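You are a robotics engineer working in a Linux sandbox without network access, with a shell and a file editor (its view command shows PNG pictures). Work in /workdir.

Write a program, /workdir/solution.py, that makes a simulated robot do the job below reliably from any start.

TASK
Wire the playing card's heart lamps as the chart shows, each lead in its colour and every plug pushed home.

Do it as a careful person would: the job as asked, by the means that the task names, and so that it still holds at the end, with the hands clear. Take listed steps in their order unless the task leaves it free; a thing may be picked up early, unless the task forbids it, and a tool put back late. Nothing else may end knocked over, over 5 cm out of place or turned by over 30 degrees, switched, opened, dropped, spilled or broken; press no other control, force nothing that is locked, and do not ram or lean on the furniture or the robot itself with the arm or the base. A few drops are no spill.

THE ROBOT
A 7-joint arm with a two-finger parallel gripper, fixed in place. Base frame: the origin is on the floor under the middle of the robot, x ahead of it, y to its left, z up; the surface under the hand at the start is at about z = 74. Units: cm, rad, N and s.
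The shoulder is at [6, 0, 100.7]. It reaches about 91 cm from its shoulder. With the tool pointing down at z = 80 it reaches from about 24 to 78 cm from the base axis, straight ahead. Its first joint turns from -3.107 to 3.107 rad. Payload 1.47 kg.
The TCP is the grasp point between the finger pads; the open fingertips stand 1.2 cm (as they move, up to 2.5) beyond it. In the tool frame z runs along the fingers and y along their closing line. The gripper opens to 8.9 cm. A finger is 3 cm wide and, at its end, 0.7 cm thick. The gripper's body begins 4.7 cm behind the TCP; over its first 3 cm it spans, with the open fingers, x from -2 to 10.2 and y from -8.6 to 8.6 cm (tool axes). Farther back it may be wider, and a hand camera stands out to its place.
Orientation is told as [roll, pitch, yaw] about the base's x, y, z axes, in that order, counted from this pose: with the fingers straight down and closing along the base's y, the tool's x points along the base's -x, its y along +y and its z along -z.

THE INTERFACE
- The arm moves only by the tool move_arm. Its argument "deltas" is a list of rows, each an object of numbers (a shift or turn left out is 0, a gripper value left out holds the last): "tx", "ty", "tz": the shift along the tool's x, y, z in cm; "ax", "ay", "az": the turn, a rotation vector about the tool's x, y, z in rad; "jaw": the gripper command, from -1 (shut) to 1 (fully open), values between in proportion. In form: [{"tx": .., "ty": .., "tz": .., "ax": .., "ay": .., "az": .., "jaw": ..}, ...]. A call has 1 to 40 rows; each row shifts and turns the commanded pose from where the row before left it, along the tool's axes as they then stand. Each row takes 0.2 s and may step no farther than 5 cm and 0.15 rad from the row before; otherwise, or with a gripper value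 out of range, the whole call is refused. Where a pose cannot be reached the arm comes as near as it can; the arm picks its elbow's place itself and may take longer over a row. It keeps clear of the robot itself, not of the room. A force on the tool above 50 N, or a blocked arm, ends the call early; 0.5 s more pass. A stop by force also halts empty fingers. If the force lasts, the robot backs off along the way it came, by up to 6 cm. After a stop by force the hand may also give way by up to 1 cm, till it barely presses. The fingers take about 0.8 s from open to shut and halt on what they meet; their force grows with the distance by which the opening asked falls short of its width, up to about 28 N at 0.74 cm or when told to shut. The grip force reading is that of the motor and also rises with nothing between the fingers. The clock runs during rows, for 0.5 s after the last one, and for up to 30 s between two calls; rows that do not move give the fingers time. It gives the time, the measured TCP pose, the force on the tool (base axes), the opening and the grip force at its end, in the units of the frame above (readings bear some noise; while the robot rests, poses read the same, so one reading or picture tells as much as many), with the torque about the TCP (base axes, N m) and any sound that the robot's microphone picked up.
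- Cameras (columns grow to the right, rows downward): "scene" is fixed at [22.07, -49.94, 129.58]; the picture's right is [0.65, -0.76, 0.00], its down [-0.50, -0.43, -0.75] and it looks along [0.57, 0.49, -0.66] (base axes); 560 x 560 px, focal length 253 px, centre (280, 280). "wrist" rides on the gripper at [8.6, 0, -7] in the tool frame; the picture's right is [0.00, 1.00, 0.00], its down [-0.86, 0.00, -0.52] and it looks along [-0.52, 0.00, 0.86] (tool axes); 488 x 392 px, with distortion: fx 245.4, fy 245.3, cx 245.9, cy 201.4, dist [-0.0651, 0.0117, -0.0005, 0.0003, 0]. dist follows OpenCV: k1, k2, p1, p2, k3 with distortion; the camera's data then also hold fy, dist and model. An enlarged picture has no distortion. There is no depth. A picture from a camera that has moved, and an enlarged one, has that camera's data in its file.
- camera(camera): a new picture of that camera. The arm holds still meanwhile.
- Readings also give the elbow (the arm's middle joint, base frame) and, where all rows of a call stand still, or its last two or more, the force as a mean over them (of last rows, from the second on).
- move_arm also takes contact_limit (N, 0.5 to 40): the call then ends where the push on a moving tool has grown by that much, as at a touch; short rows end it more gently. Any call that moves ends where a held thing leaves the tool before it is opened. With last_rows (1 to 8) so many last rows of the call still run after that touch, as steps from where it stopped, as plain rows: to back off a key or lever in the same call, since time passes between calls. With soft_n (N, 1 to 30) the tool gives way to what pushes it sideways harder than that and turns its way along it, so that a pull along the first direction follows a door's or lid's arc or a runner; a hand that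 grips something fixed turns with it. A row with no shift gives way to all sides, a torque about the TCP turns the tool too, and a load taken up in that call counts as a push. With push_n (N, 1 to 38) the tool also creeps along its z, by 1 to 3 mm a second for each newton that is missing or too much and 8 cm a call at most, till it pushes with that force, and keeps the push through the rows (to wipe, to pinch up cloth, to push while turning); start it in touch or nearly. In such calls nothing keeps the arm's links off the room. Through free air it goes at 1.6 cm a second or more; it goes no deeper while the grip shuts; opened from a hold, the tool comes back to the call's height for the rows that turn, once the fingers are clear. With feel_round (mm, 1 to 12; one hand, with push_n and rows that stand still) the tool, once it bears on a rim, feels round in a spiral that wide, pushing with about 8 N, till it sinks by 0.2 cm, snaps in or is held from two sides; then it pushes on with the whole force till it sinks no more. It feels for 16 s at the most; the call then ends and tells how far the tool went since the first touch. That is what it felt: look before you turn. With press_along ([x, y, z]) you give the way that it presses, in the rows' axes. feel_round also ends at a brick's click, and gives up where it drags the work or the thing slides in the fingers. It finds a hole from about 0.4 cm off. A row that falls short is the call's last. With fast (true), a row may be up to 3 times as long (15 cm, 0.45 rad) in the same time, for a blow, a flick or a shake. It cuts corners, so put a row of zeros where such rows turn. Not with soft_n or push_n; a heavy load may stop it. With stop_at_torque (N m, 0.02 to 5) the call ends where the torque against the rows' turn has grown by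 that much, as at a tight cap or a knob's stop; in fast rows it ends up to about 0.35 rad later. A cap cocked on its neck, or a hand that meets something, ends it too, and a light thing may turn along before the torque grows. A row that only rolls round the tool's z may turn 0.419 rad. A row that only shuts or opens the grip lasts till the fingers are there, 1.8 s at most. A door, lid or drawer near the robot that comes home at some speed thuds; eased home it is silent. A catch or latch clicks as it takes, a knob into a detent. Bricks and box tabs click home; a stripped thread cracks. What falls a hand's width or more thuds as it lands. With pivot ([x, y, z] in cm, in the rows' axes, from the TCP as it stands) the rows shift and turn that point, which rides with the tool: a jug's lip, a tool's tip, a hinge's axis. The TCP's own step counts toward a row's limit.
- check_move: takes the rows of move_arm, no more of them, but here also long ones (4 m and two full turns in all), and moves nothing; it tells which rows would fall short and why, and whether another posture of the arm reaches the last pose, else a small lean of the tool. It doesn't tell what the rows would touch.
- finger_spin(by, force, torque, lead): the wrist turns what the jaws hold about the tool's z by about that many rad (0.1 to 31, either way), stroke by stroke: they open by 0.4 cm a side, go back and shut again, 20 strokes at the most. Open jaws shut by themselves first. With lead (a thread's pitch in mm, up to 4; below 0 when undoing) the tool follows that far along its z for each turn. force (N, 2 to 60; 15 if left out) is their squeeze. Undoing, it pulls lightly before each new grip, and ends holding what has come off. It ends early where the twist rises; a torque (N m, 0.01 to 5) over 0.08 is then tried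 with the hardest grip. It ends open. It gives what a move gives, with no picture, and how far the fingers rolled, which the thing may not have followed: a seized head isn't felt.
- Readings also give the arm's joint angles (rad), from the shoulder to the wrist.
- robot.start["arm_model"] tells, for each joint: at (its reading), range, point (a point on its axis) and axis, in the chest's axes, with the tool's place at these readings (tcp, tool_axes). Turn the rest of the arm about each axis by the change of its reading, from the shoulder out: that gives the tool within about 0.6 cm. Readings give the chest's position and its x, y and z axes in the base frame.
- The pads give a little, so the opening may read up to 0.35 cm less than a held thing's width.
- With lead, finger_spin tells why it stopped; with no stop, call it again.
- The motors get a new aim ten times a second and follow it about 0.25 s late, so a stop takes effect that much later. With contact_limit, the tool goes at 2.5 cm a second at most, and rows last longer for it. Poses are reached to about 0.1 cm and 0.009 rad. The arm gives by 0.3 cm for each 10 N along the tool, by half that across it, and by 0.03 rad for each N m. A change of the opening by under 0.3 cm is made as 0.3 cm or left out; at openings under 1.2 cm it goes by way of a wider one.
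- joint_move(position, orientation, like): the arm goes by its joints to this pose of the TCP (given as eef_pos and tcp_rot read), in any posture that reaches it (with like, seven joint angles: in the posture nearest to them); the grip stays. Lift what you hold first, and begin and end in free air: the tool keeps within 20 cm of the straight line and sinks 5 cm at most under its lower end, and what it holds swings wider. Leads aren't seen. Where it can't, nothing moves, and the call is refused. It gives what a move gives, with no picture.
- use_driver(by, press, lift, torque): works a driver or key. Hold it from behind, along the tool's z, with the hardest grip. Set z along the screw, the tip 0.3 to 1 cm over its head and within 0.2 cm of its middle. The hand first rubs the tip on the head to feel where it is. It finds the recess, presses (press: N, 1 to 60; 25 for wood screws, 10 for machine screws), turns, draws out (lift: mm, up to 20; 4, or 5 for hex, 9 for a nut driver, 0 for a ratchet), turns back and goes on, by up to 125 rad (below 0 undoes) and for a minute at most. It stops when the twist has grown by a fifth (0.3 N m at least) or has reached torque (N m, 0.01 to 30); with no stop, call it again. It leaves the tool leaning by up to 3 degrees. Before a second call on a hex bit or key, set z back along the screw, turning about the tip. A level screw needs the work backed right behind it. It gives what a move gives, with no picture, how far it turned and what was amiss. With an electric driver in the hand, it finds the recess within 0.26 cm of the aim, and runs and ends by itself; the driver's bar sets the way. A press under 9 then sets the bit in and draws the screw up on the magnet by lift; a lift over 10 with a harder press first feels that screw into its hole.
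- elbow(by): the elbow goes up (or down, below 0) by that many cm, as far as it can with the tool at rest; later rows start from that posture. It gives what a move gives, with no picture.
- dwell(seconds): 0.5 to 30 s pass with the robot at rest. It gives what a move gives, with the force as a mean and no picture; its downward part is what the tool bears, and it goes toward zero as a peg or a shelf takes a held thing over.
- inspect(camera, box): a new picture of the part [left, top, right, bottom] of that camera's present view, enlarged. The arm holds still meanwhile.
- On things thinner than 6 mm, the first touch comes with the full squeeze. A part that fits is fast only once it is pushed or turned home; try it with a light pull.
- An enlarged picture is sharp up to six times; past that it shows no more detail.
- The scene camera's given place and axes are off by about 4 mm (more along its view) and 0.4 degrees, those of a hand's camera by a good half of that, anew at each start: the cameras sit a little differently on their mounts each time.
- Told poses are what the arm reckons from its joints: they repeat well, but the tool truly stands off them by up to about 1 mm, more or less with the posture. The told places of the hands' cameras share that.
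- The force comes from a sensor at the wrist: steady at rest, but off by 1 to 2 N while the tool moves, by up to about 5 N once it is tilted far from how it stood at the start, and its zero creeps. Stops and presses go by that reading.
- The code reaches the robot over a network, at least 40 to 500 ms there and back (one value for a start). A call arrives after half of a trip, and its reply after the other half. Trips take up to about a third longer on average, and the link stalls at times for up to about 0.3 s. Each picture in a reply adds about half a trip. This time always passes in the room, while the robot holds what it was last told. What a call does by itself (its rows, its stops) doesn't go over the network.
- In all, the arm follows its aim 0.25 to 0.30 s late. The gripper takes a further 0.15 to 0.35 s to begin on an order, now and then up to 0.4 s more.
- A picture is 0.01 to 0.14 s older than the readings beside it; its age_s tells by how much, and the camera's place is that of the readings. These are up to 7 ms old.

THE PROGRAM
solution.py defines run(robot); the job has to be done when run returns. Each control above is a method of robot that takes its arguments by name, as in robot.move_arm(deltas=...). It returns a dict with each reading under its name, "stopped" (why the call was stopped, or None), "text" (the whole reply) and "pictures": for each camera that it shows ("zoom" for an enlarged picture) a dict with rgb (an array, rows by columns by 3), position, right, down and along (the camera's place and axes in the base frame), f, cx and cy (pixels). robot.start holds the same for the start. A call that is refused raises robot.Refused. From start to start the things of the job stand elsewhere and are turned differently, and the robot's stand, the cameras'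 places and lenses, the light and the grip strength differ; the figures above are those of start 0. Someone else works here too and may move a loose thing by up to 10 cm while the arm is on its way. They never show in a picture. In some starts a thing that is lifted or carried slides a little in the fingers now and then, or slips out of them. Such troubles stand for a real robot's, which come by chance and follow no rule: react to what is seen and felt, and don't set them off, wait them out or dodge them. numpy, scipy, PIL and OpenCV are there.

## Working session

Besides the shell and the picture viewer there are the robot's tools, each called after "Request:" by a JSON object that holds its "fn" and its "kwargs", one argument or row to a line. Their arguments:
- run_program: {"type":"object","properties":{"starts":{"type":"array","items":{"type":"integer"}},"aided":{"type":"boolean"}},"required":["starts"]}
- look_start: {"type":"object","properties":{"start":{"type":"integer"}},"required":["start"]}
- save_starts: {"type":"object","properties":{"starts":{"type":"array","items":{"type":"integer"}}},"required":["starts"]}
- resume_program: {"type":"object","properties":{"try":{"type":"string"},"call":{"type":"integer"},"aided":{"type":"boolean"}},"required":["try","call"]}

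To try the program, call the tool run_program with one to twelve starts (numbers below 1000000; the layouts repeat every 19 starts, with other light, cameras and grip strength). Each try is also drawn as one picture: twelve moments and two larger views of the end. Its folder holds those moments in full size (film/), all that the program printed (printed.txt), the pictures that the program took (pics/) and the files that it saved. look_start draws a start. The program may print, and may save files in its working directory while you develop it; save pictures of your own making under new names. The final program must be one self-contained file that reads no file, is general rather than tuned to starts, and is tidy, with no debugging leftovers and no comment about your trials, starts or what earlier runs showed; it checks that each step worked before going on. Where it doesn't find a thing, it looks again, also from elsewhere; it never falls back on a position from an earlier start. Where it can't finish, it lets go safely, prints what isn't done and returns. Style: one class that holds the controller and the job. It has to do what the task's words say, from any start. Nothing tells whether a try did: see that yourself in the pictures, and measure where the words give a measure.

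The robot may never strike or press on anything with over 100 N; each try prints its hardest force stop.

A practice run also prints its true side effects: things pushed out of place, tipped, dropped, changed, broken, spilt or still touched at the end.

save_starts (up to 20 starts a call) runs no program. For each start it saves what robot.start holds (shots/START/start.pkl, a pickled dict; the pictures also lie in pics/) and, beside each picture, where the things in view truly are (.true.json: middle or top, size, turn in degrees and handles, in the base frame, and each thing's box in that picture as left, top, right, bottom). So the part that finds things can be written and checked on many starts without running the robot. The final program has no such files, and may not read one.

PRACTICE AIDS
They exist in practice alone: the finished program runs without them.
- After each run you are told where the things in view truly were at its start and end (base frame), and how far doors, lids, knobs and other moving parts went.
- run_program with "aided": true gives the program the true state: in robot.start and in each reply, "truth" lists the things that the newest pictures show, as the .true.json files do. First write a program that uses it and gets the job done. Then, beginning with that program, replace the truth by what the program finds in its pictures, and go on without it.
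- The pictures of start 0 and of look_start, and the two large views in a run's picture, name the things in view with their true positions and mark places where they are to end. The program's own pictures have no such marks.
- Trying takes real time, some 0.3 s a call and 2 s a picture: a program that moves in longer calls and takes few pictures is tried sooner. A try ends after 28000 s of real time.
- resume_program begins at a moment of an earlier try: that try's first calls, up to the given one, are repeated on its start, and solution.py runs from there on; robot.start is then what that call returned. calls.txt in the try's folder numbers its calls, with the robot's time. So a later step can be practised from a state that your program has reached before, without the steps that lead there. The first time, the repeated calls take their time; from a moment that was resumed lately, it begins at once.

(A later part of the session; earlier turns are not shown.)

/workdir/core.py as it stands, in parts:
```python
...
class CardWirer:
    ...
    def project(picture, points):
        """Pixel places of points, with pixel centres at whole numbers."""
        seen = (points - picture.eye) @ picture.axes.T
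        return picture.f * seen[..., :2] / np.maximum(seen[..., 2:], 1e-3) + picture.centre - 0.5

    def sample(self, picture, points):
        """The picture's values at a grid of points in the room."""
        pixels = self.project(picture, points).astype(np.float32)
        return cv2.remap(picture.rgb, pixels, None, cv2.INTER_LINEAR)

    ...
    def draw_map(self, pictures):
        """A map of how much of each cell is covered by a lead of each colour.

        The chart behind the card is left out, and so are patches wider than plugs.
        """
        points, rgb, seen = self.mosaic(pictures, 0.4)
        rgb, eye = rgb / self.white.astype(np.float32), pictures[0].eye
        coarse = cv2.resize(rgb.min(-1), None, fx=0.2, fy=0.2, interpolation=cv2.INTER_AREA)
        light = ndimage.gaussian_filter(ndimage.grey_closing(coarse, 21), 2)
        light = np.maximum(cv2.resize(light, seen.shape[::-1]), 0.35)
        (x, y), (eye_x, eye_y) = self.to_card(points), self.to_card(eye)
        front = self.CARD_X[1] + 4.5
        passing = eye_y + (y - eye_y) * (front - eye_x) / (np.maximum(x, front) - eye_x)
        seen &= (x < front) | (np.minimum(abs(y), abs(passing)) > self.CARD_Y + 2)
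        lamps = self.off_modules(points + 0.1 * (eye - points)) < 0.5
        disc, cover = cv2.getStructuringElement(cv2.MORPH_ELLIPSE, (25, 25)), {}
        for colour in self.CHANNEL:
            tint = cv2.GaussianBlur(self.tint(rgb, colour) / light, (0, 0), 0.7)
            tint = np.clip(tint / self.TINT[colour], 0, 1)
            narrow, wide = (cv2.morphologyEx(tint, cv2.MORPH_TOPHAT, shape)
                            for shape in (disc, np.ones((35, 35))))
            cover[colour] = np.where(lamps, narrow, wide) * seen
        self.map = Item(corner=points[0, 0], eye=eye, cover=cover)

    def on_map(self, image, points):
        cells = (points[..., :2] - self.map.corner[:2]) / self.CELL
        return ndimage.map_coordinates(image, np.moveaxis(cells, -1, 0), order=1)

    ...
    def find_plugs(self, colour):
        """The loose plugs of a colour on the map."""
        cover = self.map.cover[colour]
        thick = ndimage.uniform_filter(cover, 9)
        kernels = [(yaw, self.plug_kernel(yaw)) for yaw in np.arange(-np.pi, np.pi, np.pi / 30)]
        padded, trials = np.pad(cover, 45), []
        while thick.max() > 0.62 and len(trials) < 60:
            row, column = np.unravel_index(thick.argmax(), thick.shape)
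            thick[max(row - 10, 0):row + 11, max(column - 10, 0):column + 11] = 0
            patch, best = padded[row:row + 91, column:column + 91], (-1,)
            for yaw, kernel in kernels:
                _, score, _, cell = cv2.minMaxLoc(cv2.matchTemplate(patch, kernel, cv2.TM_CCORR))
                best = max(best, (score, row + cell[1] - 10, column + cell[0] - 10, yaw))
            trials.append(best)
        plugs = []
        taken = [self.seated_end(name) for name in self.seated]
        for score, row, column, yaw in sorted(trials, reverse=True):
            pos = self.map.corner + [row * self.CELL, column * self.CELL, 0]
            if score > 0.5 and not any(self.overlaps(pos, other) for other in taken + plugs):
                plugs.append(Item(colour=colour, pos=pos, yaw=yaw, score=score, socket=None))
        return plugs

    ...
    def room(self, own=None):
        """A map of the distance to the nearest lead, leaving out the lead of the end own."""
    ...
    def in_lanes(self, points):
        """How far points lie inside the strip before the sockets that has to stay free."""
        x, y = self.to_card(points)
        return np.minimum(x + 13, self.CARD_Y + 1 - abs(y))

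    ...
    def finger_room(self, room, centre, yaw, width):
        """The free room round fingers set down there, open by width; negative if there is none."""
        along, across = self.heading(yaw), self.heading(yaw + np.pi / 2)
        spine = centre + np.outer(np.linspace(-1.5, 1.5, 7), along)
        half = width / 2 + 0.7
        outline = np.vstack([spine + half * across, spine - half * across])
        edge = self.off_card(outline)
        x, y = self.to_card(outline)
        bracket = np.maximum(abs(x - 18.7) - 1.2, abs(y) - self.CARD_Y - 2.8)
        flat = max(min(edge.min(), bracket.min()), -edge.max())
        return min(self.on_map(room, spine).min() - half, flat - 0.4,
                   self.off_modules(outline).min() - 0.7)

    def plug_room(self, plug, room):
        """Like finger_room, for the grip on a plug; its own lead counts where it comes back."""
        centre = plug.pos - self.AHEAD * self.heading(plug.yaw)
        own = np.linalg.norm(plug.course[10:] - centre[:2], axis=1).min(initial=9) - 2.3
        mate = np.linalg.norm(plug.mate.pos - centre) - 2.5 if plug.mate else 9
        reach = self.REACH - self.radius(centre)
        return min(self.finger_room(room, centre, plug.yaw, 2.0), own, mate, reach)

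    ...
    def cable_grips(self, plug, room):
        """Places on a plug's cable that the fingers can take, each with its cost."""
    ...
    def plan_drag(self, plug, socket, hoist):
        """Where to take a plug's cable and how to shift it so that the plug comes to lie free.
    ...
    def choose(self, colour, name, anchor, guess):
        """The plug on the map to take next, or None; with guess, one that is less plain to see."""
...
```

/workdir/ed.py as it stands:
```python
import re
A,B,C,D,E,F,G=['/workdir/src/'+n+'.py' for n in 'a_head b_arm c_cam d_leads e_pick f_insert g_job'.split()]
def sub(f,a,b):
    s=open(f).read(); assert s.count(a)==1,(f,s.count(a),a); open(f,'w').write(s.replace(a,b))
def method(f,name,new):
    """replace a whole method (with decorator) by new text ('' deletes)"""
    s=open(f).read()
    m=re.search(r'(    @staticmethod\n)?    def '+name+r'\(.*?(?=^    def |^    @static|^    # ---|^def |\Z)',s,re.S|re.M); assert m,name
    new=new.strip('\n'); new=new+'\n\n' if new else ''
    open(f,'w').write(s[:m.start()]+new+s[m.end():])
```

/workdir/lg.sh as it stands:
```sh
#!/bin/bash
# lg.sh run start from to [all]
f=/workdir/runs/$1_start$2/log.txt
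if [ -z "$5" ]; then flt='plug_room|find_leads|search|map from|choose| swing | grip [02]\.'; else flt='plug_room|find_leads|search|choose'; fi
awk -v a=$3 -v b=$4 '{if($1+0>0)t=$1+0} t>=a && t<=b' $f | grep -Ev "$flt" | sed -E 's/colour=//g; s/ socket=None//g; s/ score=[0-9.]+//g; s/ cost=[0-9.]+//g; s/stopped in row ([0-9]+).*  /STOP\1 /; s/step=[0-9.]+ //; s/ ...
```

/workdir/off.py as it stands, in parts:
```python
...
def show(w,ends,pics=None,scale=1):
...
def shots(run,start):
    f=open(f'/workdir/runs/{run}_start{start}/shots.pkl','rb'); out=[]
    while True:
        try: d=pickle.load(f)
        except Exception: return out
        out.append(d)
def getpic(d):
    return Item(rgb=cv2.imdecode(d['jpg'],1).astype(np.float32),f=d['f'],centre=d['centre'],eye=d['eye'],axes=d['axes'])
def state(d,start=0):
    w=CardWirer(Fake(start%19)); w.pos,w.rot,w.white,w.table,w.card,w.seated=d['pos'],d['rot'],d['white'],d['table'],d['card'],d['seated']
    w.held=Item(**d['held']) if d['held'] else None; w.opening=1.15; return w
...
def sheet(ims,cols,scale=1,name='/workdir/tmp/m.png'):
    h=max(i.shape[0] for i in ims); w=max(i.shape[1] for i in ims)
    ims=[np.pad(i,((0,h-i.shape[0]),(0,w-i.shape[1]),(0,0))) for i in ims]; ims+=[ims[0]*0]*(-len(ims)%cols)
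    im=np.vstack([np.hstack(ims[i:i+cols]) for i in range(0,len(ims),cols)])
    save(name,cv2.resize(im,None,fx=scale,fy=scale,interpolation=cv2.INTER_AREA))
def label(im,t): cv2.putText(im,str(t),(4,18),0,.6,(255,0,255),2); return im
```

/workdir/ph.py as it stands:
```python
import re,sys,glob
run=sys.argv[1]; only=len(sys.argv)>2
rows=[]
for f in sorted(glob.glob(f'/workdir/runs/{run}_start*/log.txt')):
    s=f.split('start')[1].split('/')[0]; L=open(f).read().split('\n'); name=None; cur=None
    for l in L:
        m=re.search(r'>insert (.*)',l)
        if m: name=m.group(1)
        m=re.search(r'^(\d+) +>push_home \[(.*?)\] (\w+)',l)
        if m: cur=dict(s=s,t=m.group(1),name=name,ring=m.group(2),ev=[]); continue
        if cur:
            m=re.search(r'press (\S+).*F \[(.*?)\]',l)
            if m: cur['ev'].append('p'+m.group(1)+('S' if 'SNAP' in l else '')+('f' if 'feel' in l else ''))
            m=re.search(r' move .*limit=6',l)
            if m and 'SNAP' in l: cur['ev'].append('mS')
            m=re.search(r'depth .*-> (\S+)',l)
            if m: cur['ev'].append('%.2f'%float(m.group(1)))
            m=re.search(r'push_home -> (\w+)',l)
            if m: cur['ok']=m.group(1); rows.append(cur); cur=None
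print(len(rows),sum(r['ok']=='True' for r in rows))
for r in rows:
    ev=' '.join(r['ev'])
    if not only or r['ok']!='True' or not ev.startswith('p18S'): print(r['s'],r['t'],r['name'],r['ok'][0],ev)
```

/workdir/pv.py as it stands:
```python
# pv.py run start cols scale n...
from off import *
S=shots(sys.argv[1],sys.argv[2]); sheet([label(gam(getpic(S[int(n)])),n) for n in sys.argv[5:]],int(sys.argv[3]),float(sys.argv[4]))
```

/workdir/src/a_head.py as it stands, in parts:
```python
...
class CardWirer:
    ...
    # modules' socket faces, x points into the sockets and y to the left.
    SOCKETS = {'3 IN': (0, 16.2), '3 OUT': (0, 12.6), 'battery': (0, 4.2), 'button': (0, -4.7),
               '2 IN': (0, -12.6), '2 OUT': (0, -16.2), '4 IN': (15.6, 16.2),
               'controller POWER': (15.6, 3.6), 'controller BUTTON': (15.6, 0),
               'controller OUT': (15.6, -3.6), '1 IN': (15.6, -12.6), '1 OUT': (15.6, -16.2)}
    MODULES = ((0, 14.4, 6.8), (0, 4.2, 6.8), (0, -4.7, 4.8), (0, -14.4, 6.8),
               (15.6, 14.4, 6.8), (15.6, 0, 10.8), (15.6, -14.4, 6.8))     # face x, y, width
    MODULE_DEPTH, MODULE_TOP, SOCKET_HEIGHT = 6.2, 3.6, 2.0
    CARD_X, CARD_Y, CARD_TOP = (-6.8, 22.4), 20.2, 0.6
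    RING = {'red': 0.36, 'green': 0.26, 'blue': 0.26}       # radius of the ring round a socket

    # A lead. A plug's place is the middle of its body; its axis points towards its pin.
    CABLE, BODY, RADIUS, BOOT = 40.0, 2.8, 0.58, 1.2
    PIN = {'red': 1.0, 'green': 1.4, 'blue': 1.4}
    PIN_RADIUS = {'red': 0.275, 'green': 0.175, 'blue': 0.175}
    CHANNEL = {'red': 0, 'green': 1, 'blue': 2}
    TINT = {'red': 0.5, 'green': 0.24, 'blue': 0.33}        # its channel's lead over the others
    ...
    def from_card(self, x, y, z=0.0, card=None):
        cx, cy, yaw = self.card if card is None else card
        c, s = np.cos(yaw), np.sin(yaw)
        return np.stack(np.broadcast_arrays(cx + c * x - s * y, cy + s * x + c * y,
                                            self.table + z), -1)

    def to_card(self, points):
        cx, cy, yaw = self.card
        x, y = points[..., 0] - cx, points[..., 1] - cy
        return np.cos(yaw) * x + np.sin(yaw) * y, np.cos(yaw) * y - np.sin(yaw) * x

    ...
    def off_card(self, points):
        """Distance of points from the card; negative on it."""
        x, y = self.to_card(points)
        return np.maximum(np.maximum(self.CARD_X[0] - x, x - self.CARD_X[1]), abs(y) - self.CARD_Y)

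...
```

```bash
cd /workdir; python3 t41.py 032 | head -12; python3 ph.py 032 | grep -v "T p18S p18 "; grep -nE ">connect|!(drag|pick)|>drag|>pick|>set_down|map from" runs/032_start42/log.txt | sed -E 's/colour=//; s/ +/ /g; s/socket=None//' | cut -c1-150 | awk '/blue button/{f=1} f' | head -n 60
```

```text
30 ok 11/12 ringz 1.92 aimz 1.39 dz 0.05 dy -0.02 F -18.9 0.2 2.2 rise -0.007 cx -0.59 [-0.09  0.33  0.03]
36 ok 12/12 ringz 1.84 aimz 1.35 dz 0.09 dy -0.03 F -15.9 -0.7 1.1 rise -0.003 cx -0.68 [-0.06 -0.   -0.26]
39 ok 10/12 ringz 1.92 aimz 1.41 dz 0.04 dy -0.01 F -18.6 1.6 1.7 rise -0.001 cx -0.58 [-0.01  0.37  0.24]
40 ok 12/12 ringz 2.02 aimz 1.51 dz 0.06 dy 0.00 F -20.0 0.6 1.8 rise -0.005 cx -0.49 [ 0.09 -0.08  0.18]
41 ok 12/12 ringz 2.00 aimz 1.51 dz 0.04 dy 0.00 F -18.6 0.1 0.8 rise -0.002 cx -0.49 [ 0.14  0.05 -0.34]
42 ok 12/12 ringz 1.94 aimz 1.41 dz 0.05 dy 0.00 F -19.5 0.8 2.4 rise 0.001 cx -0.55 [0.26 0.16 0.03]
43 ok 12/12 ringz 1.94 aimz 1.42 dz 0.07 dy -0.01 F -19.9 0.1 2.0 rise -0.005 cx -0.57 [-0.03  0.11  0.11]
44 ok 12/12 ringz 1.99 aimz 1.46 dz 0.05 dy 0.00 F -19.7 0.3 1.0 rise -0.009 cx -0.48 [0.14 0.19 0.05]
45 ok 11/12 ringz 2.03 aimz 1.52 dz 0.04 dy 0.00 F -18.5 -0.8 -0.2 rise -0.005 cx -0.47 [ 0.08 -0.09  0.34]
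46 ok 12/12 ringz 1.95 aimz 1.44 dz 0.06 dy -0.00 F -19.9 -1.7 2.7 rise -0.009 cx -0.55 [ 0.2   0.13 -0.13]
47 ok 12/12 ringz 2.02 aimz 1.49 dz 0.05 dy 0.00 F -18.9 0.4 0.2 rise -0.007 cx -0.50 [ 0.07 -0.   -0.16]
48 ok 12/12 ringz 1.98 aimz 1.47 dz 0.06 dy -0.01 F -19.5 2.2 2.3 rise -0.004 cx -0.54 [ 0.24 -0.1   0.31]
144 144
30 1188 controller OUT T p18 0.96 p19 1.23 p19S p18 1.70
39 198 2 OUT T p18 1.03 p19S p18 1.47
39 1212 button T p18 1.01 p19S p18 1.43
45 1252 button T p18 0.98 p19S p18 1.48
671:951 >connect blue button None -26.974
676: map from pics [135, 136, 137, 138]
687:958 >pick {blue pos=[67.0, -19.91, 74.37] yaw=-0.314 score=0.904  mate=[65.8, -24.01, 74.37] margin=30.402} 3.140
698:980 !pick the fingers landed on something
706: map from pics [142, 143, 144, 145]
717:996 >pick {blue pos=[65.9, -24.1, 74.37] yaw=-0.419 score=0.891  mate=[67.1, -20.0, 74.37] margin=31.303} -3.105
762:1069 >connect blue controller BUTTON button -20.005
767: map from pics [154, 155, 156, 157]
772:1076 >drag {blue pos=[67.4, -18.64, 74.37] yaw=0.000 score=0.895  mate=[54.93, -0.99, 74.37] margin=33.287} controller BUTTON
784:1094 !drag the fingers did not close on a cable
798: map from pics [161, 162, 163, 164]
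803:1112 >drag {blue pos=[67.4, -18.68, 74.37] yaw=0.000 score=0.885  mate=[54.93, -1.25, 74.37] margin=32.342} controller BUTTON
815:1131 !drag the fingers did not close on a cable
829: map from pics [168, 169, 170, 171]
834:1149 >drag {blue pos=[67.4, -18.66, 74.37] yaw=0.000 score=0.891  mate=[54.93, -1.25, 74.37] margin=32.461} controller BUTTON
846:1167 !drag the fingers did not close on a cable
860: map from pics [175, 176, 177, 178]
865:1185 >drag {blue pos=[67.4, -18.67, 74.37] yaw=0.000 score=0.888  mate=[54.93, -1.25, 74.37] margin=32.606} controller BUTTON
877:1203 !drag the fingers did not close on a cable
891: map from pics [182, 183, 184, 185]
896:1220 >drag {blue pos=[67.4, -18.68, 74.37] yaw=0.000 score=0.882  mate=[54.93, -1.25, 74.37] margin=32.362} controller BUTTON
908:1238 !drag the fingers did not close on a cable
922: map from pics [189, 190, 191, 192]
927:1255 >drag {blue pos=[67.4, -18.69, 74.37] yaw=0.000 score=0.894  mate=[54.93, -1.25, 74.37] margin=32.353} controller BUTTON
939:1273 !drag the fingers did not close on a cable
953: map from pics [196, 197, 198, 199]
958:1291 >drag {blue pos=[67.5, -18.67, 74.37] yaw=0.000 score=0.901  mate=[54.93, -1.25, 74.37] margin=32.541} controller BUTTON
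970:1309 !drag the fingers did not close on a cable
984: map from pics [203, 204, 205, 206]
990:1327 >pick {blue pos=[67.4, -18.62, 74.37] yaw=0.000 score=0.882  mate=[54.93, -1.25, 74.37] margin=31.969} 2.845
1001:1349 !pick the fingers landed on something
1015: map from pics [211, 212, 213, 214]
1021:1367 >pick {blue pos=[67.4, -18.72, 74.37] yaw=0.000 score=0.883  mate=[54.93, -1.25, 74.37] margin=31.880} 2.843
1032:1388 !pick the fingers landed on something
1046: map from pics [219, 220, 221, 222]
1051:1407 >drag {blue pos=[67.4, -18.62, 74.37] yaw=0.000 score=0.882  mate=[54.93, -1.25, 74.37] margin=32.490} controller BUTTON
1063:1424 !drag the fingers did not close on a cable
1077: map from pics [226, 227, 228, 229]
1082:1442 >drag {blue pos=[67.5, -18.63, 74.37] yaw=0.000 score=0.881  mate=[54.93, -1.25, 74.37] margin=32.345} controller BUTTON
1094:1460 !drag the fingers did not close on a cable
1108: map from pics [233, 234, 235, 236]
1113:1477 >drag {blue pos=[67.4, -18.73, 74.37] yaw=0.000 score=0.875  mate=[54.93, -1.25, 74.37] margin=31.974} controller BUTTON
1125:1495 !drag the fingers did not close on a cable
1139: map from pics [240, 241, 242, 243]
1144:1513 >drag {blue pos=[67.4, -18.65, 74.37] yaw=0.000 score=0.883  mate=[54.93, -1.25, 74.37] margin=32.319} controller BUTTON
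1156:1531 !drag the fingers did not close on a cable
1170: map from pics [247, 248, 249, 250]
1176:1549 >pick {blue pos=[67.4, -18.7, 74.37] yaw=0.000 score=0.892  mate=[54.93, -1.25, 74.37] margin=31.942} 2.843
1187:1570 !pick the fingers landed on something
1201: map from pics [255, 256, 257, 258]
1206:1589 >drag {blue pos=[67.4, -18.68, 74.37] yaw=0.000 score=0.887  mate=[54.93, -1.25, 74.37] margin=32.367} controller BUTTON
1218:1607 !drag the fingers did not close on a cable
1232: map from pics [262, 263, 264, 265]
1237:1625 >drag {blue pos=[67.4, -18.69, 74.37] yaw=0.000 score=0.893  mate=[54.93, -1.25, 74.37] margin=32.109} controller BUTTON
1249:1643 !drag the fingers did not close on a cable
1263: map from pics [269, 270, 271, 272]
1268:1660 >drag {blue pos=[67.4, -18.67, 74.37] yaw=0.000 score=0.898  mate=[54.93, -1.25, 74.37] margin=32.314} controller BUTTON
1280:1678 !drag the fingers did not close on a cable
1294: map from pics [276, 277, 278, 279]
1299:1696 >drag {blue pos=[67.4, -18.69, 74.37] yaw=0.000 score=0.904  mate=[54.93, -1.25, 74.37] margin=32.213} controller BUTTON
```

```bash
cd /workdir && W=220 ./lg.sh 032 42 958 982; W=220 ./lg.sh 032 42 1069 1135 all; W=220 ./lg.sh 032 42 1327 1350; cat mv2.py; python3 pv.py 032 42 3 0.9 139 140 141 158 159 160 207 208 209
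```

```text
958 route {blue pos=[67.0,-19.91,74.37] yaw=-0.31 mate=[65.8,-24.01,74.37] margin=30.40} button -> (3.14,True)
958 >pick {blue pos=[67.0,-19.91,74.37] yaw=-0.31 mate=[65.8,-24.01,74.37] margin=30.40} 3.14
970 fit_plug (<pic 139>,<pic 140>) {blue pos=[67.0,-19.91,74.37] yaw=-0.31 mate=[65.8,-24.01,74.37] margin=30.40} -> ([66.92,-19.92,74.49,-0.37,-0.09],0.71)
970 locate {blue pos=[66.89,-19.9,74.55] yaw=-0.37 mate=[65.8,-24.01,74.37] margin=30.40 rise=0.00} 3.14 -> True
975 move [66.38,-19.71,78.21] <rot -0.37 -0.00> limit=5 -> True @ [66.38,-19.66,78.2] F [-0.5,-0.1,-0.3] o 2.2 j [-0.45,2.97] #444
976 move [66.23,-19.64,77.91] <rot -0.37 -0.00> limit=5 -> True @ [66.19,-19.63,77.92] F [-0.4,-0.3,-0.1] o 2.2 j [-0.45,2.97] #446
979 move [66.21,-19.64,76.11] <rot -0.37 0.01> limit=2.50 -> False @ [66.17,-19.65,77.07] F [-0.6,-0.3,0.8] o 2.2 j [-0.44,2.96] STOP9 #447
980 move [66.21,-19.64,76.11] <rot -0.37 0.01> limit=2.50 -> False @ [66.17,-19.65,77.07] F [-0.8,-0.1,0.7] o 2.2 j [-0.44,2.96] STOP3 #448
980 touch [0,0,-1.0] 1.80 1.40 -> True @ [66.17,-19.65,77.07] F [-0.8,-0.1,0.7] o 2.2 j [-0.44,2.96] STOP3 #448
980 !pick the fingers landed on something
980 >recover button None
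1069 swing [48.57,-1.69,88.74] <rot 3.14 -0.50> -> None @ [48.52,-1.72,88.72] F [-0.5,-0.7,-0.5] o 0.0 j [0.01,-0.15] #487
1069 connect -> -20.00
1069 >connect blue controller BUTTON button -20.00
1069 grip 0 -> None @ [48.44,-1.73,88.72] F [-0.5,-0.7,-0.5] o 0.0 j [0.01,-0.15] #488
1073 swing [45.43,-20.0,111.98] <rot 3.14 -0.00> -> None @ [45.42,-19.99,111.99] F [-0.3,0.1,-0.5] o 0.0 j [-0.04,-0.46] #489
1076 swing [51.19,-20.0,108.27] <rot 3.14 -0.63> -> None @ [51.16,-19.97,108.24] F [-0.1,-0.8,-0.9] o 0.0 j [-0.03,-0.78] #492
 map from pics [154,155,156,157]
1076 >drag {blue pos=[67.4,-18.64,74.37] yaw=0.00 mate=[54.93,-0.99,74.37] margin=33.28} controller BUTTON
1076 plan_drag {blue pos=[67.4,-18.64,74.37] yaw=0.00 mate=[54.93,-0.99,74.37] margin=33.28} controller BUTTON False -> ({point=[62.39,-18.76,73.97] yaw=-3.10 lean=0.00 length=2.50},[-26.0,0,0.0])
1080 grip 1.90 -> None @ [51.16,-19.97,108.27] F [-0.2,-0.8,-0.7] o 1.86 j [-0.03,-0.78] #495
1082 swing [62.39,-18.76,85.51] <rot -3.10 -0.00> -> None @ [62.39,-18.77,85.56] F [-0.3,0.3,-0.3] o 1.86 j [0.02,-0.35] #496
1082 find_cable <pic 158> {point=[62.39,-18.76,73.97] yaw=-3.15 lean=0.00 length=2.50} blue -> None
1087 move [62.39,-18.76,78.01] <rot 3.13 -0.00> limit=5 -> True @ [62.38,-18.8,78.01] F [-0.3,0.0,-0.3] o 1.86 j [0.0,-0.3] #498
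1087 find_cable <pic 159> {point=[62.39,-18.81,73.97] yaw=-3.15 lean=0.00 length=2.50} blue -> None
1089 move [62.39,-18.81,77.61] <rot 3.13 -0.00> limit=5 -> True @ [62.37,-18.81,77.58] F [-0.5,0.2,-0.3] o 1.86 j [0.0,-0.3] #500
1091 move [62.38,-18.81,76.0] <rot 3.13 0.00> limit=2.50 -> False @ [62.41,-18.83,77.07] F [-0.8,0.2,0.0] o 1.86 j [0.0,-0.31] STOP7 #501
1093 move [62.38,-18.81,76.0] <rot 3.13 0.00> limit=2.50 -> False @ [62.42,-18.83,77.07] F [-0.7,0.0,0.3] o 1.86 j [0.0,-0.31] STOP3 #502
1093 touch [0,0,-1.0] 1.60 1.10 -> True @ [62.42,-18.83,77.07] F [-0.7,0.0,0.3] o 1.86 j [0.0,-0.31] STOP3 #502
1094 grip 0 -> None @ [62.42,-18.83,77.07] F [-0.3,0.2,-0.4] o 0.0 j [0.0,-0.31] #503
1094 !drag the fingers did not close on a cable
1094 >recover controller BUTTON button
1096 grip 2.20 -> None @ [62.41,-18.81,77.08] F [-0.4,-0.2,-0.4] o 2.2 j [0.01,-0.31] #504
1102 move [62.42,-18.83,87.5] limit=5 -> True @ [62.36,-18.8,87.53] F [-0.5,-0.1,-0.5] o 2.2 j [0.01,-0.31] #505
1102 >check_plug button
1103 grip 0 -> None @ [62.37,-18.8,87.51] F [-0.6,0.1,-0.4] o 0.0 j [0.01,-0.31] #506
1103 >stand_out button
1106 swing [48.57,-1.69,88.74] <rot 3.14 -0.50> -> None @ [48.52,-1.67,88.78] F [-0.1,-0.6,-0.8] o 0.0 j [0.01,-0.14] #507
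1106 stand_out -> 0.00
1106 check_plug -> True
1106 grip 0 -> None @ [48.45,-1.71,88.78] F [-0.1,-0.6,-0.8] o 0.0 j [0.01,-0.14] #508
1109 swing [45.43,-12.76,111.98] <rot 3.14 -0.00> -> None @ [45.42,-12.79,112.03] F [-0.3,-0.2,-0.6] o 0.0 j [-0.04,-0.3] #509
1112 swing [51.19,-12.76,108.27] <rot 3.14 -0.63> -> None @ [51.17,-12.75,108.28] F [-0.3,-0.7,-0.6] o 0.0 j [0,-0.56] #512
 map from pics [161,162,163,164]
1112 >drag {blue pos=[67.4,-18.68,74.37] yaw=0.00 mate=[54.93,-1.25,74.37] margin=32.34} controller BUTTON
1112 plan_drag {blue pos=[67.4,-18.68,74.37] yaw=0.00 mate=[54.93,-1.25,74.37] margin=32.34} controller BUTTON False -> ({point=[62.3,-18.88,73.97] yaw=3.11 lean=0.00 length=2.50},[-26.0,0,0.0])
1117 grip 1.90 -> None @ [51.17,-12.74,108.28] F [-0.2,-0.4,-0.8] o 1.86 j [0.0,-0.54] #515
1119 swing [62.3,-18.88,85.51] <rot 3.12 -0.00> -> None @ [62.34,-18.91,85.48] F [-0.6,0.1,-0.2] o 1.86 j [0,-0.3] #516
1119 find_cable <pic 165> {point=[62.3,-18.78,73.97] yaw=3.11 lean=0.00 length=2.50} blue -> None
1124 move [62.3,-18.78,78.01] <rot 3.12 -0.00> limit=5 -> True @ [62.32,-18.69,77.96] F [-0.3,-0.1,-0.2] o 1.86 j [0,-0.3] #518
1124 find_cable <pic 166> {point=[62.3,-18.83,73.97] yaw=3.11 lean=0.00 length=2.50} blue -> None
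1126 move [62.3,-18.83,77.61] <rot 3.12 -0.00> limit=5 -> True @ [62.27,-18.83,77.63] F [-0.3,0.1,-0.2] o 1.86 j [0,-0.31] #520
1128 move [62.29,-18.83,76.02] <rot 3.12 -0.00> limit=2.50 -> False @ [62.27,-18.85,77.06] F [-0.6,0.0,0.5] o 1.86 j [0,-0.31] STOP8 #521
1130 move [62.29,-18.83,76.02] <rot 3.12 -0.00> limit=2.50 -> False @ [62.28,-18.85,77.06] F [-0.5,0.3,0.7] o 1.86 j [0,-0.31] STOP3 #522
1130 touch [0,0,-1.0] 1.60 1.10 -> True @ [62.28,-18.85,77.06] F [-0.5,0.3,0.7] o 1.86 j [0,-0.31] STOP3 #522
1131 grip 0 -> None @ [62.28,-18.85,77.06] F [-0.5,0.0,-0.2] o 0.0 j [0,-0.31] #523
1131 !drag the fingers did not close on a cable
1131 >recover controller BUTTON button
1133 grip 2.20 -> None @ [62.28,-18.85,77.06] F [-0.4,0.2,0.0] o 2.2 j [0,-0.31] #524
1327 route {blue pos=[67.4,-18.62,74.37] yaw=0.00 mate=[54.93,-1.25,74.37] margin=31.96} controller BUTTON -> (2.84,True)
1327 >pick {blue pos=[67.4,-18.62,74.37] yaw=0.00 mate=[54.93,-1.25,74.37] margin=31.96} 2.84
1338 fit_plug (<pic 207>,<pic 208>) {blue pos=[67.4,-18.62,74.37] yaw=0.00 mate=[54.93,-1.25,74.37] margin=31.96} -> ([67.25,-18.69,74.48,-0.02,-0.04],0.71)
1338 locate {blue pos=[67.21,-18.69,74.55] yaw=-0.01 mate=[54.93,-1.25,74.37] margin=31.96 rise=0.00} 2.84 -> True
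1342 move [66.66,-18.68,78.21] <rot -0.02 -0.00> limit=5 -> True @ [66.7,-18.57,78.24] F [-0.2,-0.2,0.1] o 2.2 j [-0.05,2.83] #640
1344 move [66.65,-18.63,77.91] <rot -0.02 -0.00> limit=5 -> True @ [66.71,-18.59,77.99] F [0.1,0.0,0.3] o 2.2 j [-0.05,2.83] #642
1347 move [66.67,-18.61,76.14] <rot -0.02 0.01> limit=2.50 -> False @ [66.73,-18.6,77.06] F [-0.1,-0.1,1.2] o 2.2 j [-0.05,2.83] STOP10 #643
1349 move [66.67,-18.61,76.14] <rot -0.02 0.01> limit=2.50 -> False @ [66.73,-18.61,77.06] F [-0.3,0.1,0.7] o 2.2 j [-0.05,2.83] STOP3 #644
1349 touch [0,0,-1.0] 1.80 1.40 -> True @ [66.73,-18.61,77.06] F [-0.3,0.1,0.7] o 2.2 j [-0.05,2.83] STOP3 #644
1349 !pick the fingers landed on something
1349 >recover controller BUTTON button
from off import *
import sys
ims=[]
for a in sys.argv[2:]:
    s,col,*ns=a.split(','); S=shots(sys.argv[1],s)
    for n in map(int,ns):
        w=state(S[n],int(s)); P=[getpic(d) for d in S[n:n+4]]; w.draw_map(P)
        im=show(w,w.find_leads(col),P); 
        ims.append(label(np.ascontiguousarray(im[110:740,130:700]),f'{s} {n}'))
sheet(ims,4,0.75)
```

View /workdir/tmp/m.png

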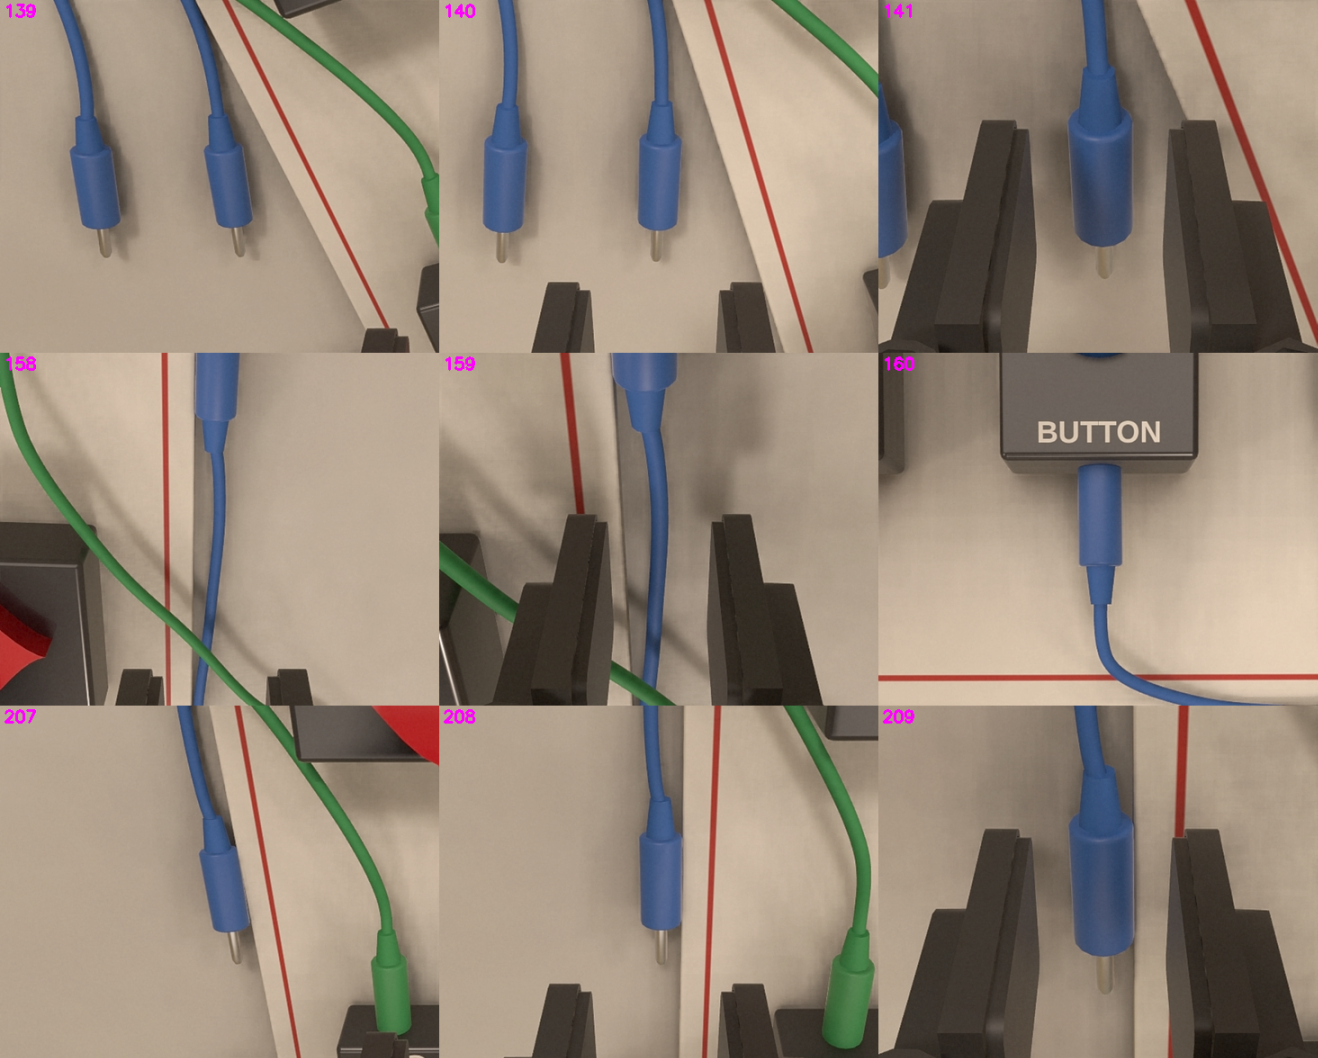

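```bash
cd /workdir && grep "plan_drag" runs/032_start42/log.txt | sed -E 's/^([0-9]+).*-> /\1 /' | cut -c1-140 | awk '$1>1000' | awk 'NR%2==1'; cat > t43.py <<'EOF'
from off import *
ims=[]
for run,s in (('032',42),('032',41),('032',40),('032',47)):
    S=shots(run,s); w=state(S[9],s); P=[getpic(d) for d in S[5:9]]
    for k in range(9,14): 
        if S[k]['card'] is not None: w.card=S[k]['card']
    x,y=np.meshgrid(np.arange(27,-10,-0.05),np.arange(26,-26,-0.05),indexing='ij')
    pts=w.from_card(x,y,0.6); rgb=np.zeros(pts.shape,np.float32); best=np.zeros(x.shape)
    for p in P:
        px=w.project(p,pts); ins=np.minimum(px,np.array(p.rgb.shape[1::-1])-1-px).min(-1); b=ins>best; rgb[b]=w.sample(p,pts)[b]; best[b]=ins[b]
    im=np.clip((rgb/w.white-0.5)*300,0,255).astype(np.uint8).copy()
    def P2(x,y): return (int((26-y)/.05),int((27-x)/.05))
    cv2.rectangle(im,P2(w.CARD_X[1],w.CARD_Y),P2(w.CARD_X[0],-w.CARD_Y),(0,255,255),1)
    ims.append(label(im,s)); print(w.card)
sheet(ims,2,0.75)
EOF
python3 t43.py
```

```text
1076 ({point=[62.39, -18.76, 73.97] yaw=-3.103 lean=0.000 length=2.500 cost=10.397},[-26.0, -0.0, 0.0])
1149 ({point=[55.33, -18.34, 73.97] yaw=3.113 lean=0.000 length=9.500 cost=15.360},[-25.77, 3.45, 0.0])
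1220 ({point=[51.38, -18.08, 73.97] yaw=-3.137 lean=0.000 length=13.500 cost=18.056},[-20.31, 24.73, 0.0])
1291 ({point=[55.44, -18.34, 73.97] yaw=3.087 lean=0.000 length=9.500 cost=21.743},[-25.77, 3.45, 0.0])
1442 ({point=[58.42, -18.55, 73.97] yaw=2.967 lean=0.000 length=6.500 cost=23.982},[-26.0, -0.0, 0.0])
1513 ({point=[51.35, -18.11, 73.97] yaw=3.117 lean=0.000 length=13.500 cost=23.840},[-20.31, 24.73, 0.0])
1625 ({point=[56.36, -18.24, 73.97] yaw=3.067 lean=0.000 length=8.500 cost=29.263},[-26.0, -0.0, 0.0])
1696 ({point=[58.32, -18.54, 73.97] yaw=3.025 lean=0.000 length=6.500 cost=30.000},[-26.0, -0.0, 0.0])
1768 ({point=[62.3, -18.96, 73.97] yaw=3.133 lean=0.000 length=2.500 cost=15.723},[-26.0, -0.0, 0.0])
1840 ({point=[53.36, -18.2, 73.97] yaw=3.133 lean=0.000 length=11.500 cost=16.610},[-23.04, 6.71, 0.0])
1911 ({point=[62.3, -18.96, 73.97] yaw=3.133 lean=0.000 length=2.500 cost=22.214},[-26.0, -0.0, 0.0])
2064 ({point=[60.3, -18.78, 73.97] yaw=3.052 lean=0.000 length=4.500 cost=24.000},[-26.0, -0.0, 0.0])
2135 ({point=[53.34, -18.27, 73.97] yaw=3.088 lean=0.000 length=11.500 cost=22.611},[-21.7, 14.32, 0.0])
2247 ({point=[51.36, -18.13, 73.97] yaw=-3.128 lean=0.000 length=13.500 cost=23.594},[-20.31, 24.73, 0.0])
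2317 ({point=[55.36, -18.2, 73.97] yaw=3.113 lean=0.000 length=9.500 cost=29.011},[-25.77, 3.45, 0.0])
2389 ({point=[36.2, -40.72, 73.97] yaw=2.542 lean=0.000 length=23.500 cost=0.000},[-2.99, -5.2, 0.0])
2759 ({point=[64.31, -18.82, 73.97] yaw=2.932 lean=0.000 length=2.500 cost=12.323},[-26.0, -0.0, 0.0])
[ 5.63000000e+01  3.02565354e+00 -2.15105711e-16]
[ 5.63000000e+01 -6.77428906e+00 -2.15105711e-16]
[ 5.66000000e+01  3.00323324e+00 -2.15105711e-16]
[ 5.65000000e+01 -6.72880319e+00 -2.15105711e-16]
```

View /workdir/tmp/m.png

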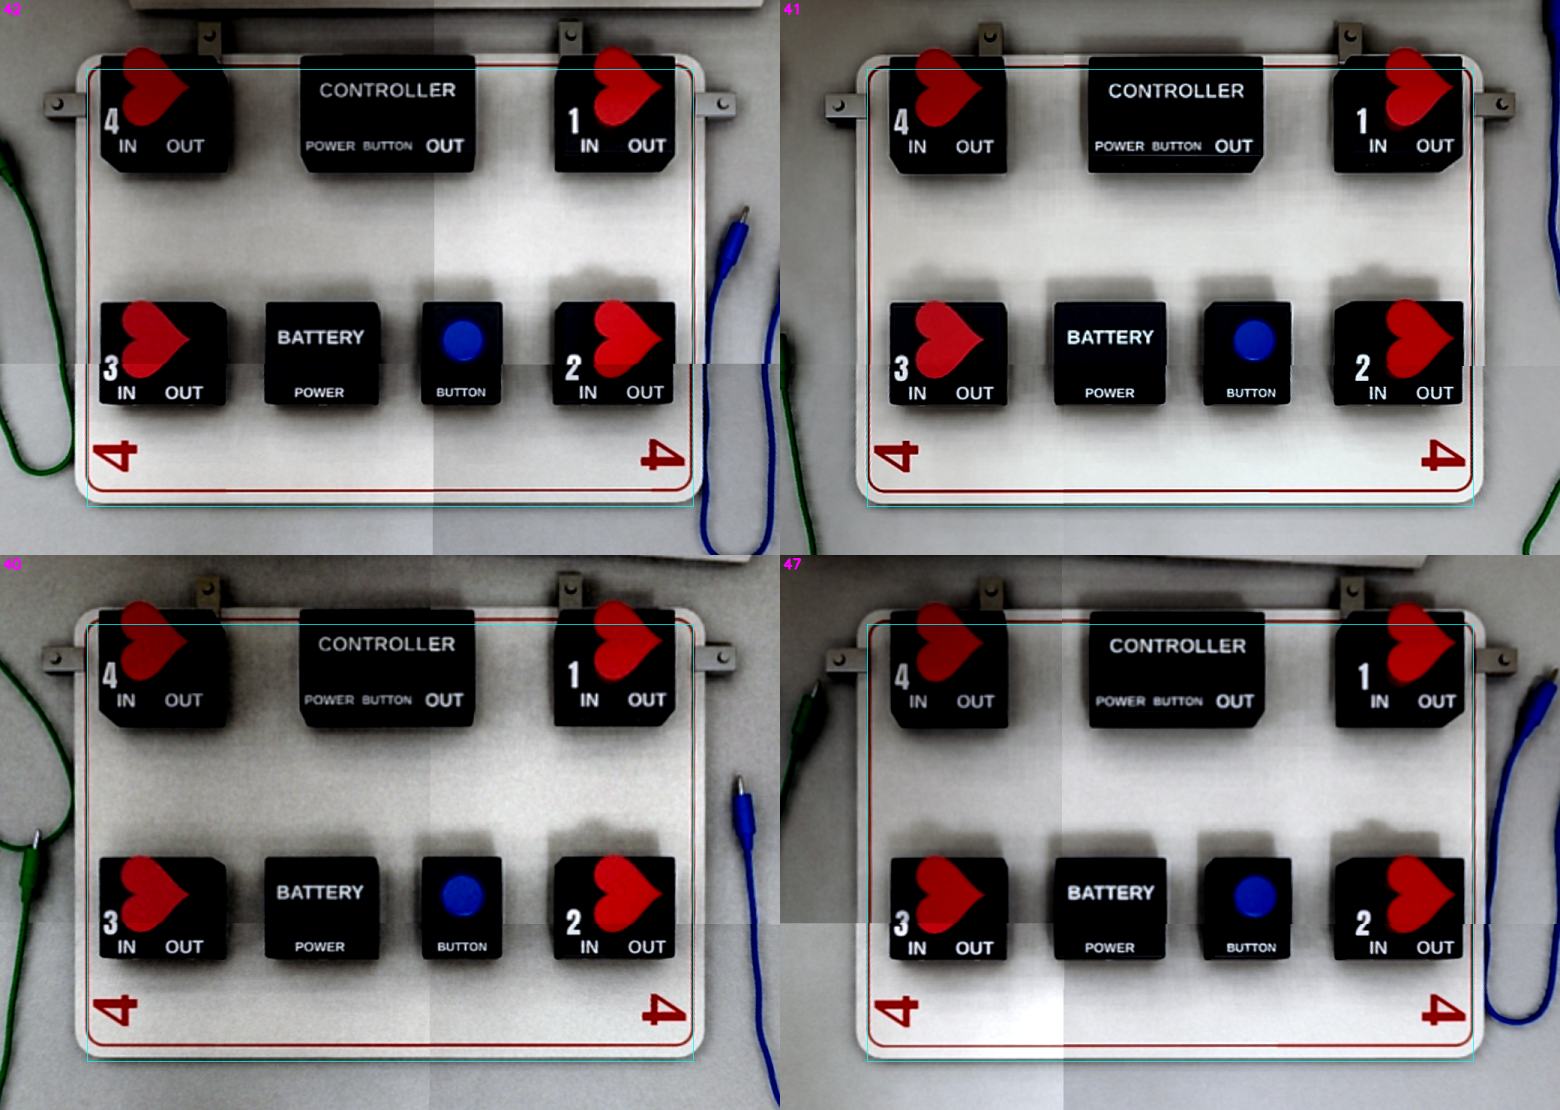

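```bash
cd /workdir && cat > t44.py <<'EOF'
from ed import *
sub(A,"CARD_X, CARD_Y, CARD_TOP = (-6.8, 22.4), 20.2, 0.6","CARD_X, CARD_Y, CARD_TOP = (-6.6, 23.4), 21.0, 0.6")
sub(D,"front = self.CARD_X[1] + 4.5","front = self.CARD_X[1] + 3.5")
sub(D,"> self.CARD_Y + 2)","> self.CARD_Y + 1.2)")
sub(E,"self.CARD_Y + 1 - abs(y))","self.CARD_Y - abs(y))")
sub(E,"""        edge = self.off_card(outline)
        x, y = self.to_card(outline)
        bracket = np.maximum(abs(x - 18.7) - 1.2, abs(y) - self.CARD_Y - 2.8)
        flat = max(min(edge.min(), bracket.min()), -edge.max())
        return min(self.on_map(room, spine).min() - half, flat - 0.4,
""","""        x, y = self.to_card(outline)
        bracket = np.maximum(abs(x - 20) - 1, abs(y) - self.CARD_Y - 2.2)
        beside = min(self.off_card(outline).min(), bracket.min()) - 0.4
        level = max(beside * (1 if beside > 0 else 3), -self.off_card(centre) - 1)
        return min(self.on_map(room, spine).min() - half, level,
""")
EOF
python3 t44.py; cat > t45.py <<'EOF'
from off import *
S=shots('032',42); n=154
w=state(S[n],42); P=[getpic(d) for d in S[n:n+4]]; w.draw_map(P)
plug=w.choose('blue','controller BUTTON','button',False); room=w.room(plug)
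print(w.plug_room(plug,room))
for g in w.cable_grips(plug,room): print(g.length,g.point.round(1),round(g.cost,1))
im=show(w,[plug],P); H,W=im.shape[:2]
def px(p): return (int(W-1-(p[1]-w.map.corner[1])*10),int(H-1-(p[0]-w.map.corner[0])*10))
for k in range(3):
    g,sh=w.plan_drag(plug,'controller BUTTON',False); print(g,sh); cv2.arrowedLine(im,px(g.point),px(g.point+sh),(255,0,255),1); w.tried.append(g.point)
sheet([im],1,1.2)
EOF
python3 t45.py
```

```text
-1.6705844226416495
2.5 [ 62.4 -18.8  74. ] 26.3
3.5 [ 61.4 -18.8  74. ] 26.7
4.5 [ 60.4 -18.8  74. ] 26.9
5.5 [ 59.4 -18.7  74. ] 25.9
6.5 [ 58.4 -18.5  74. ] 64.0
7.5 [ 57.4 -18.3  74. ] 24.0
8.5 [ 56.4 -18.2  74. ] 20.3
9.5 [ 55.4 -18.2  74. ] 19.0
10.5 [ 54.4 -18.1  74. ] 18.9
11.5 [ 53.4 -18.1  74. ] 18.8
12.5 [ 52.4 -18.2  74. ] 18.9
13.5 [ 51.4 -18.2  74. ] 19.4
14.5 [ 50.4 -18.2  74. ] 19.9
15.5 [ 49.5 -18.3  74. ] 23.5
16.5 [ 48.5 -18.5  74. ] 27.0
17.5 [ 47.5 -18.5  74. ] 23.2
18.5 [ 46.6 -18.   74. ] 16.3
19.5 [ 46.5 -17.1  74. ] 11.0
20.5 [ 46.9 -16.2  74. ] 20.7
21.5 [ 47.5 -15.4  74. ] 20.0
22.5 [ 48.  -14.5  74. ] 33.7
23.5 [ 48.4 -13.5  74. ] 32.8
24.5 [ 48.6 -12.6  74. ] 29.5
25.5 [ 48.9 -11.6  74. ] 26.2
26.5 [ 49.2 -10.7  74. ] 22.9
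27.5 [49.4 -9.7 74. ] 20.4
28.5 [49.5 -8.7 74. ] 19.8
29.5 [49.6 -7.7 74. ] 19.6
30.5 [49.7 -6.7 74. ] 17.3
31.5 [49.7 -5.7 74. ] 19.2
32.5 [49.8 -4.7 74. ] 18.3
33.5 [49.9 -3.7 74. ] 17.0
34.5 [50.1 -2.7 74. ] 14.6
namespace(point=array([ 54.44603955, -18.14994422,  73.97      ]), yaw=np.float64(3.130000000000003), lean=np.float64(0.0), length=10.5, cost=np.float64(18.907173101524094)) [-23.78745455   3.18700581   0.        ]
namespace(point=array([ 56.44499064, -18.19810967,  73.97      ]), yaw=np.float64(3.0466859898032452), lean=np.float64(0.0), length=8.5, cost=np.float64(20.294109344482422)) [-2.60000000e+01 -3.18408168e-15  0.00000000e+00]
namespace(point=array([ 52.44650907, -18.15175458,  73.97      ]), yaw=np.float64(-3.1198504303148087), lean=np.float64(0.0), length=12.5, cost=np.float64(18.928897437704734)) [-21.57955778  26.27399258   0.        ]
```

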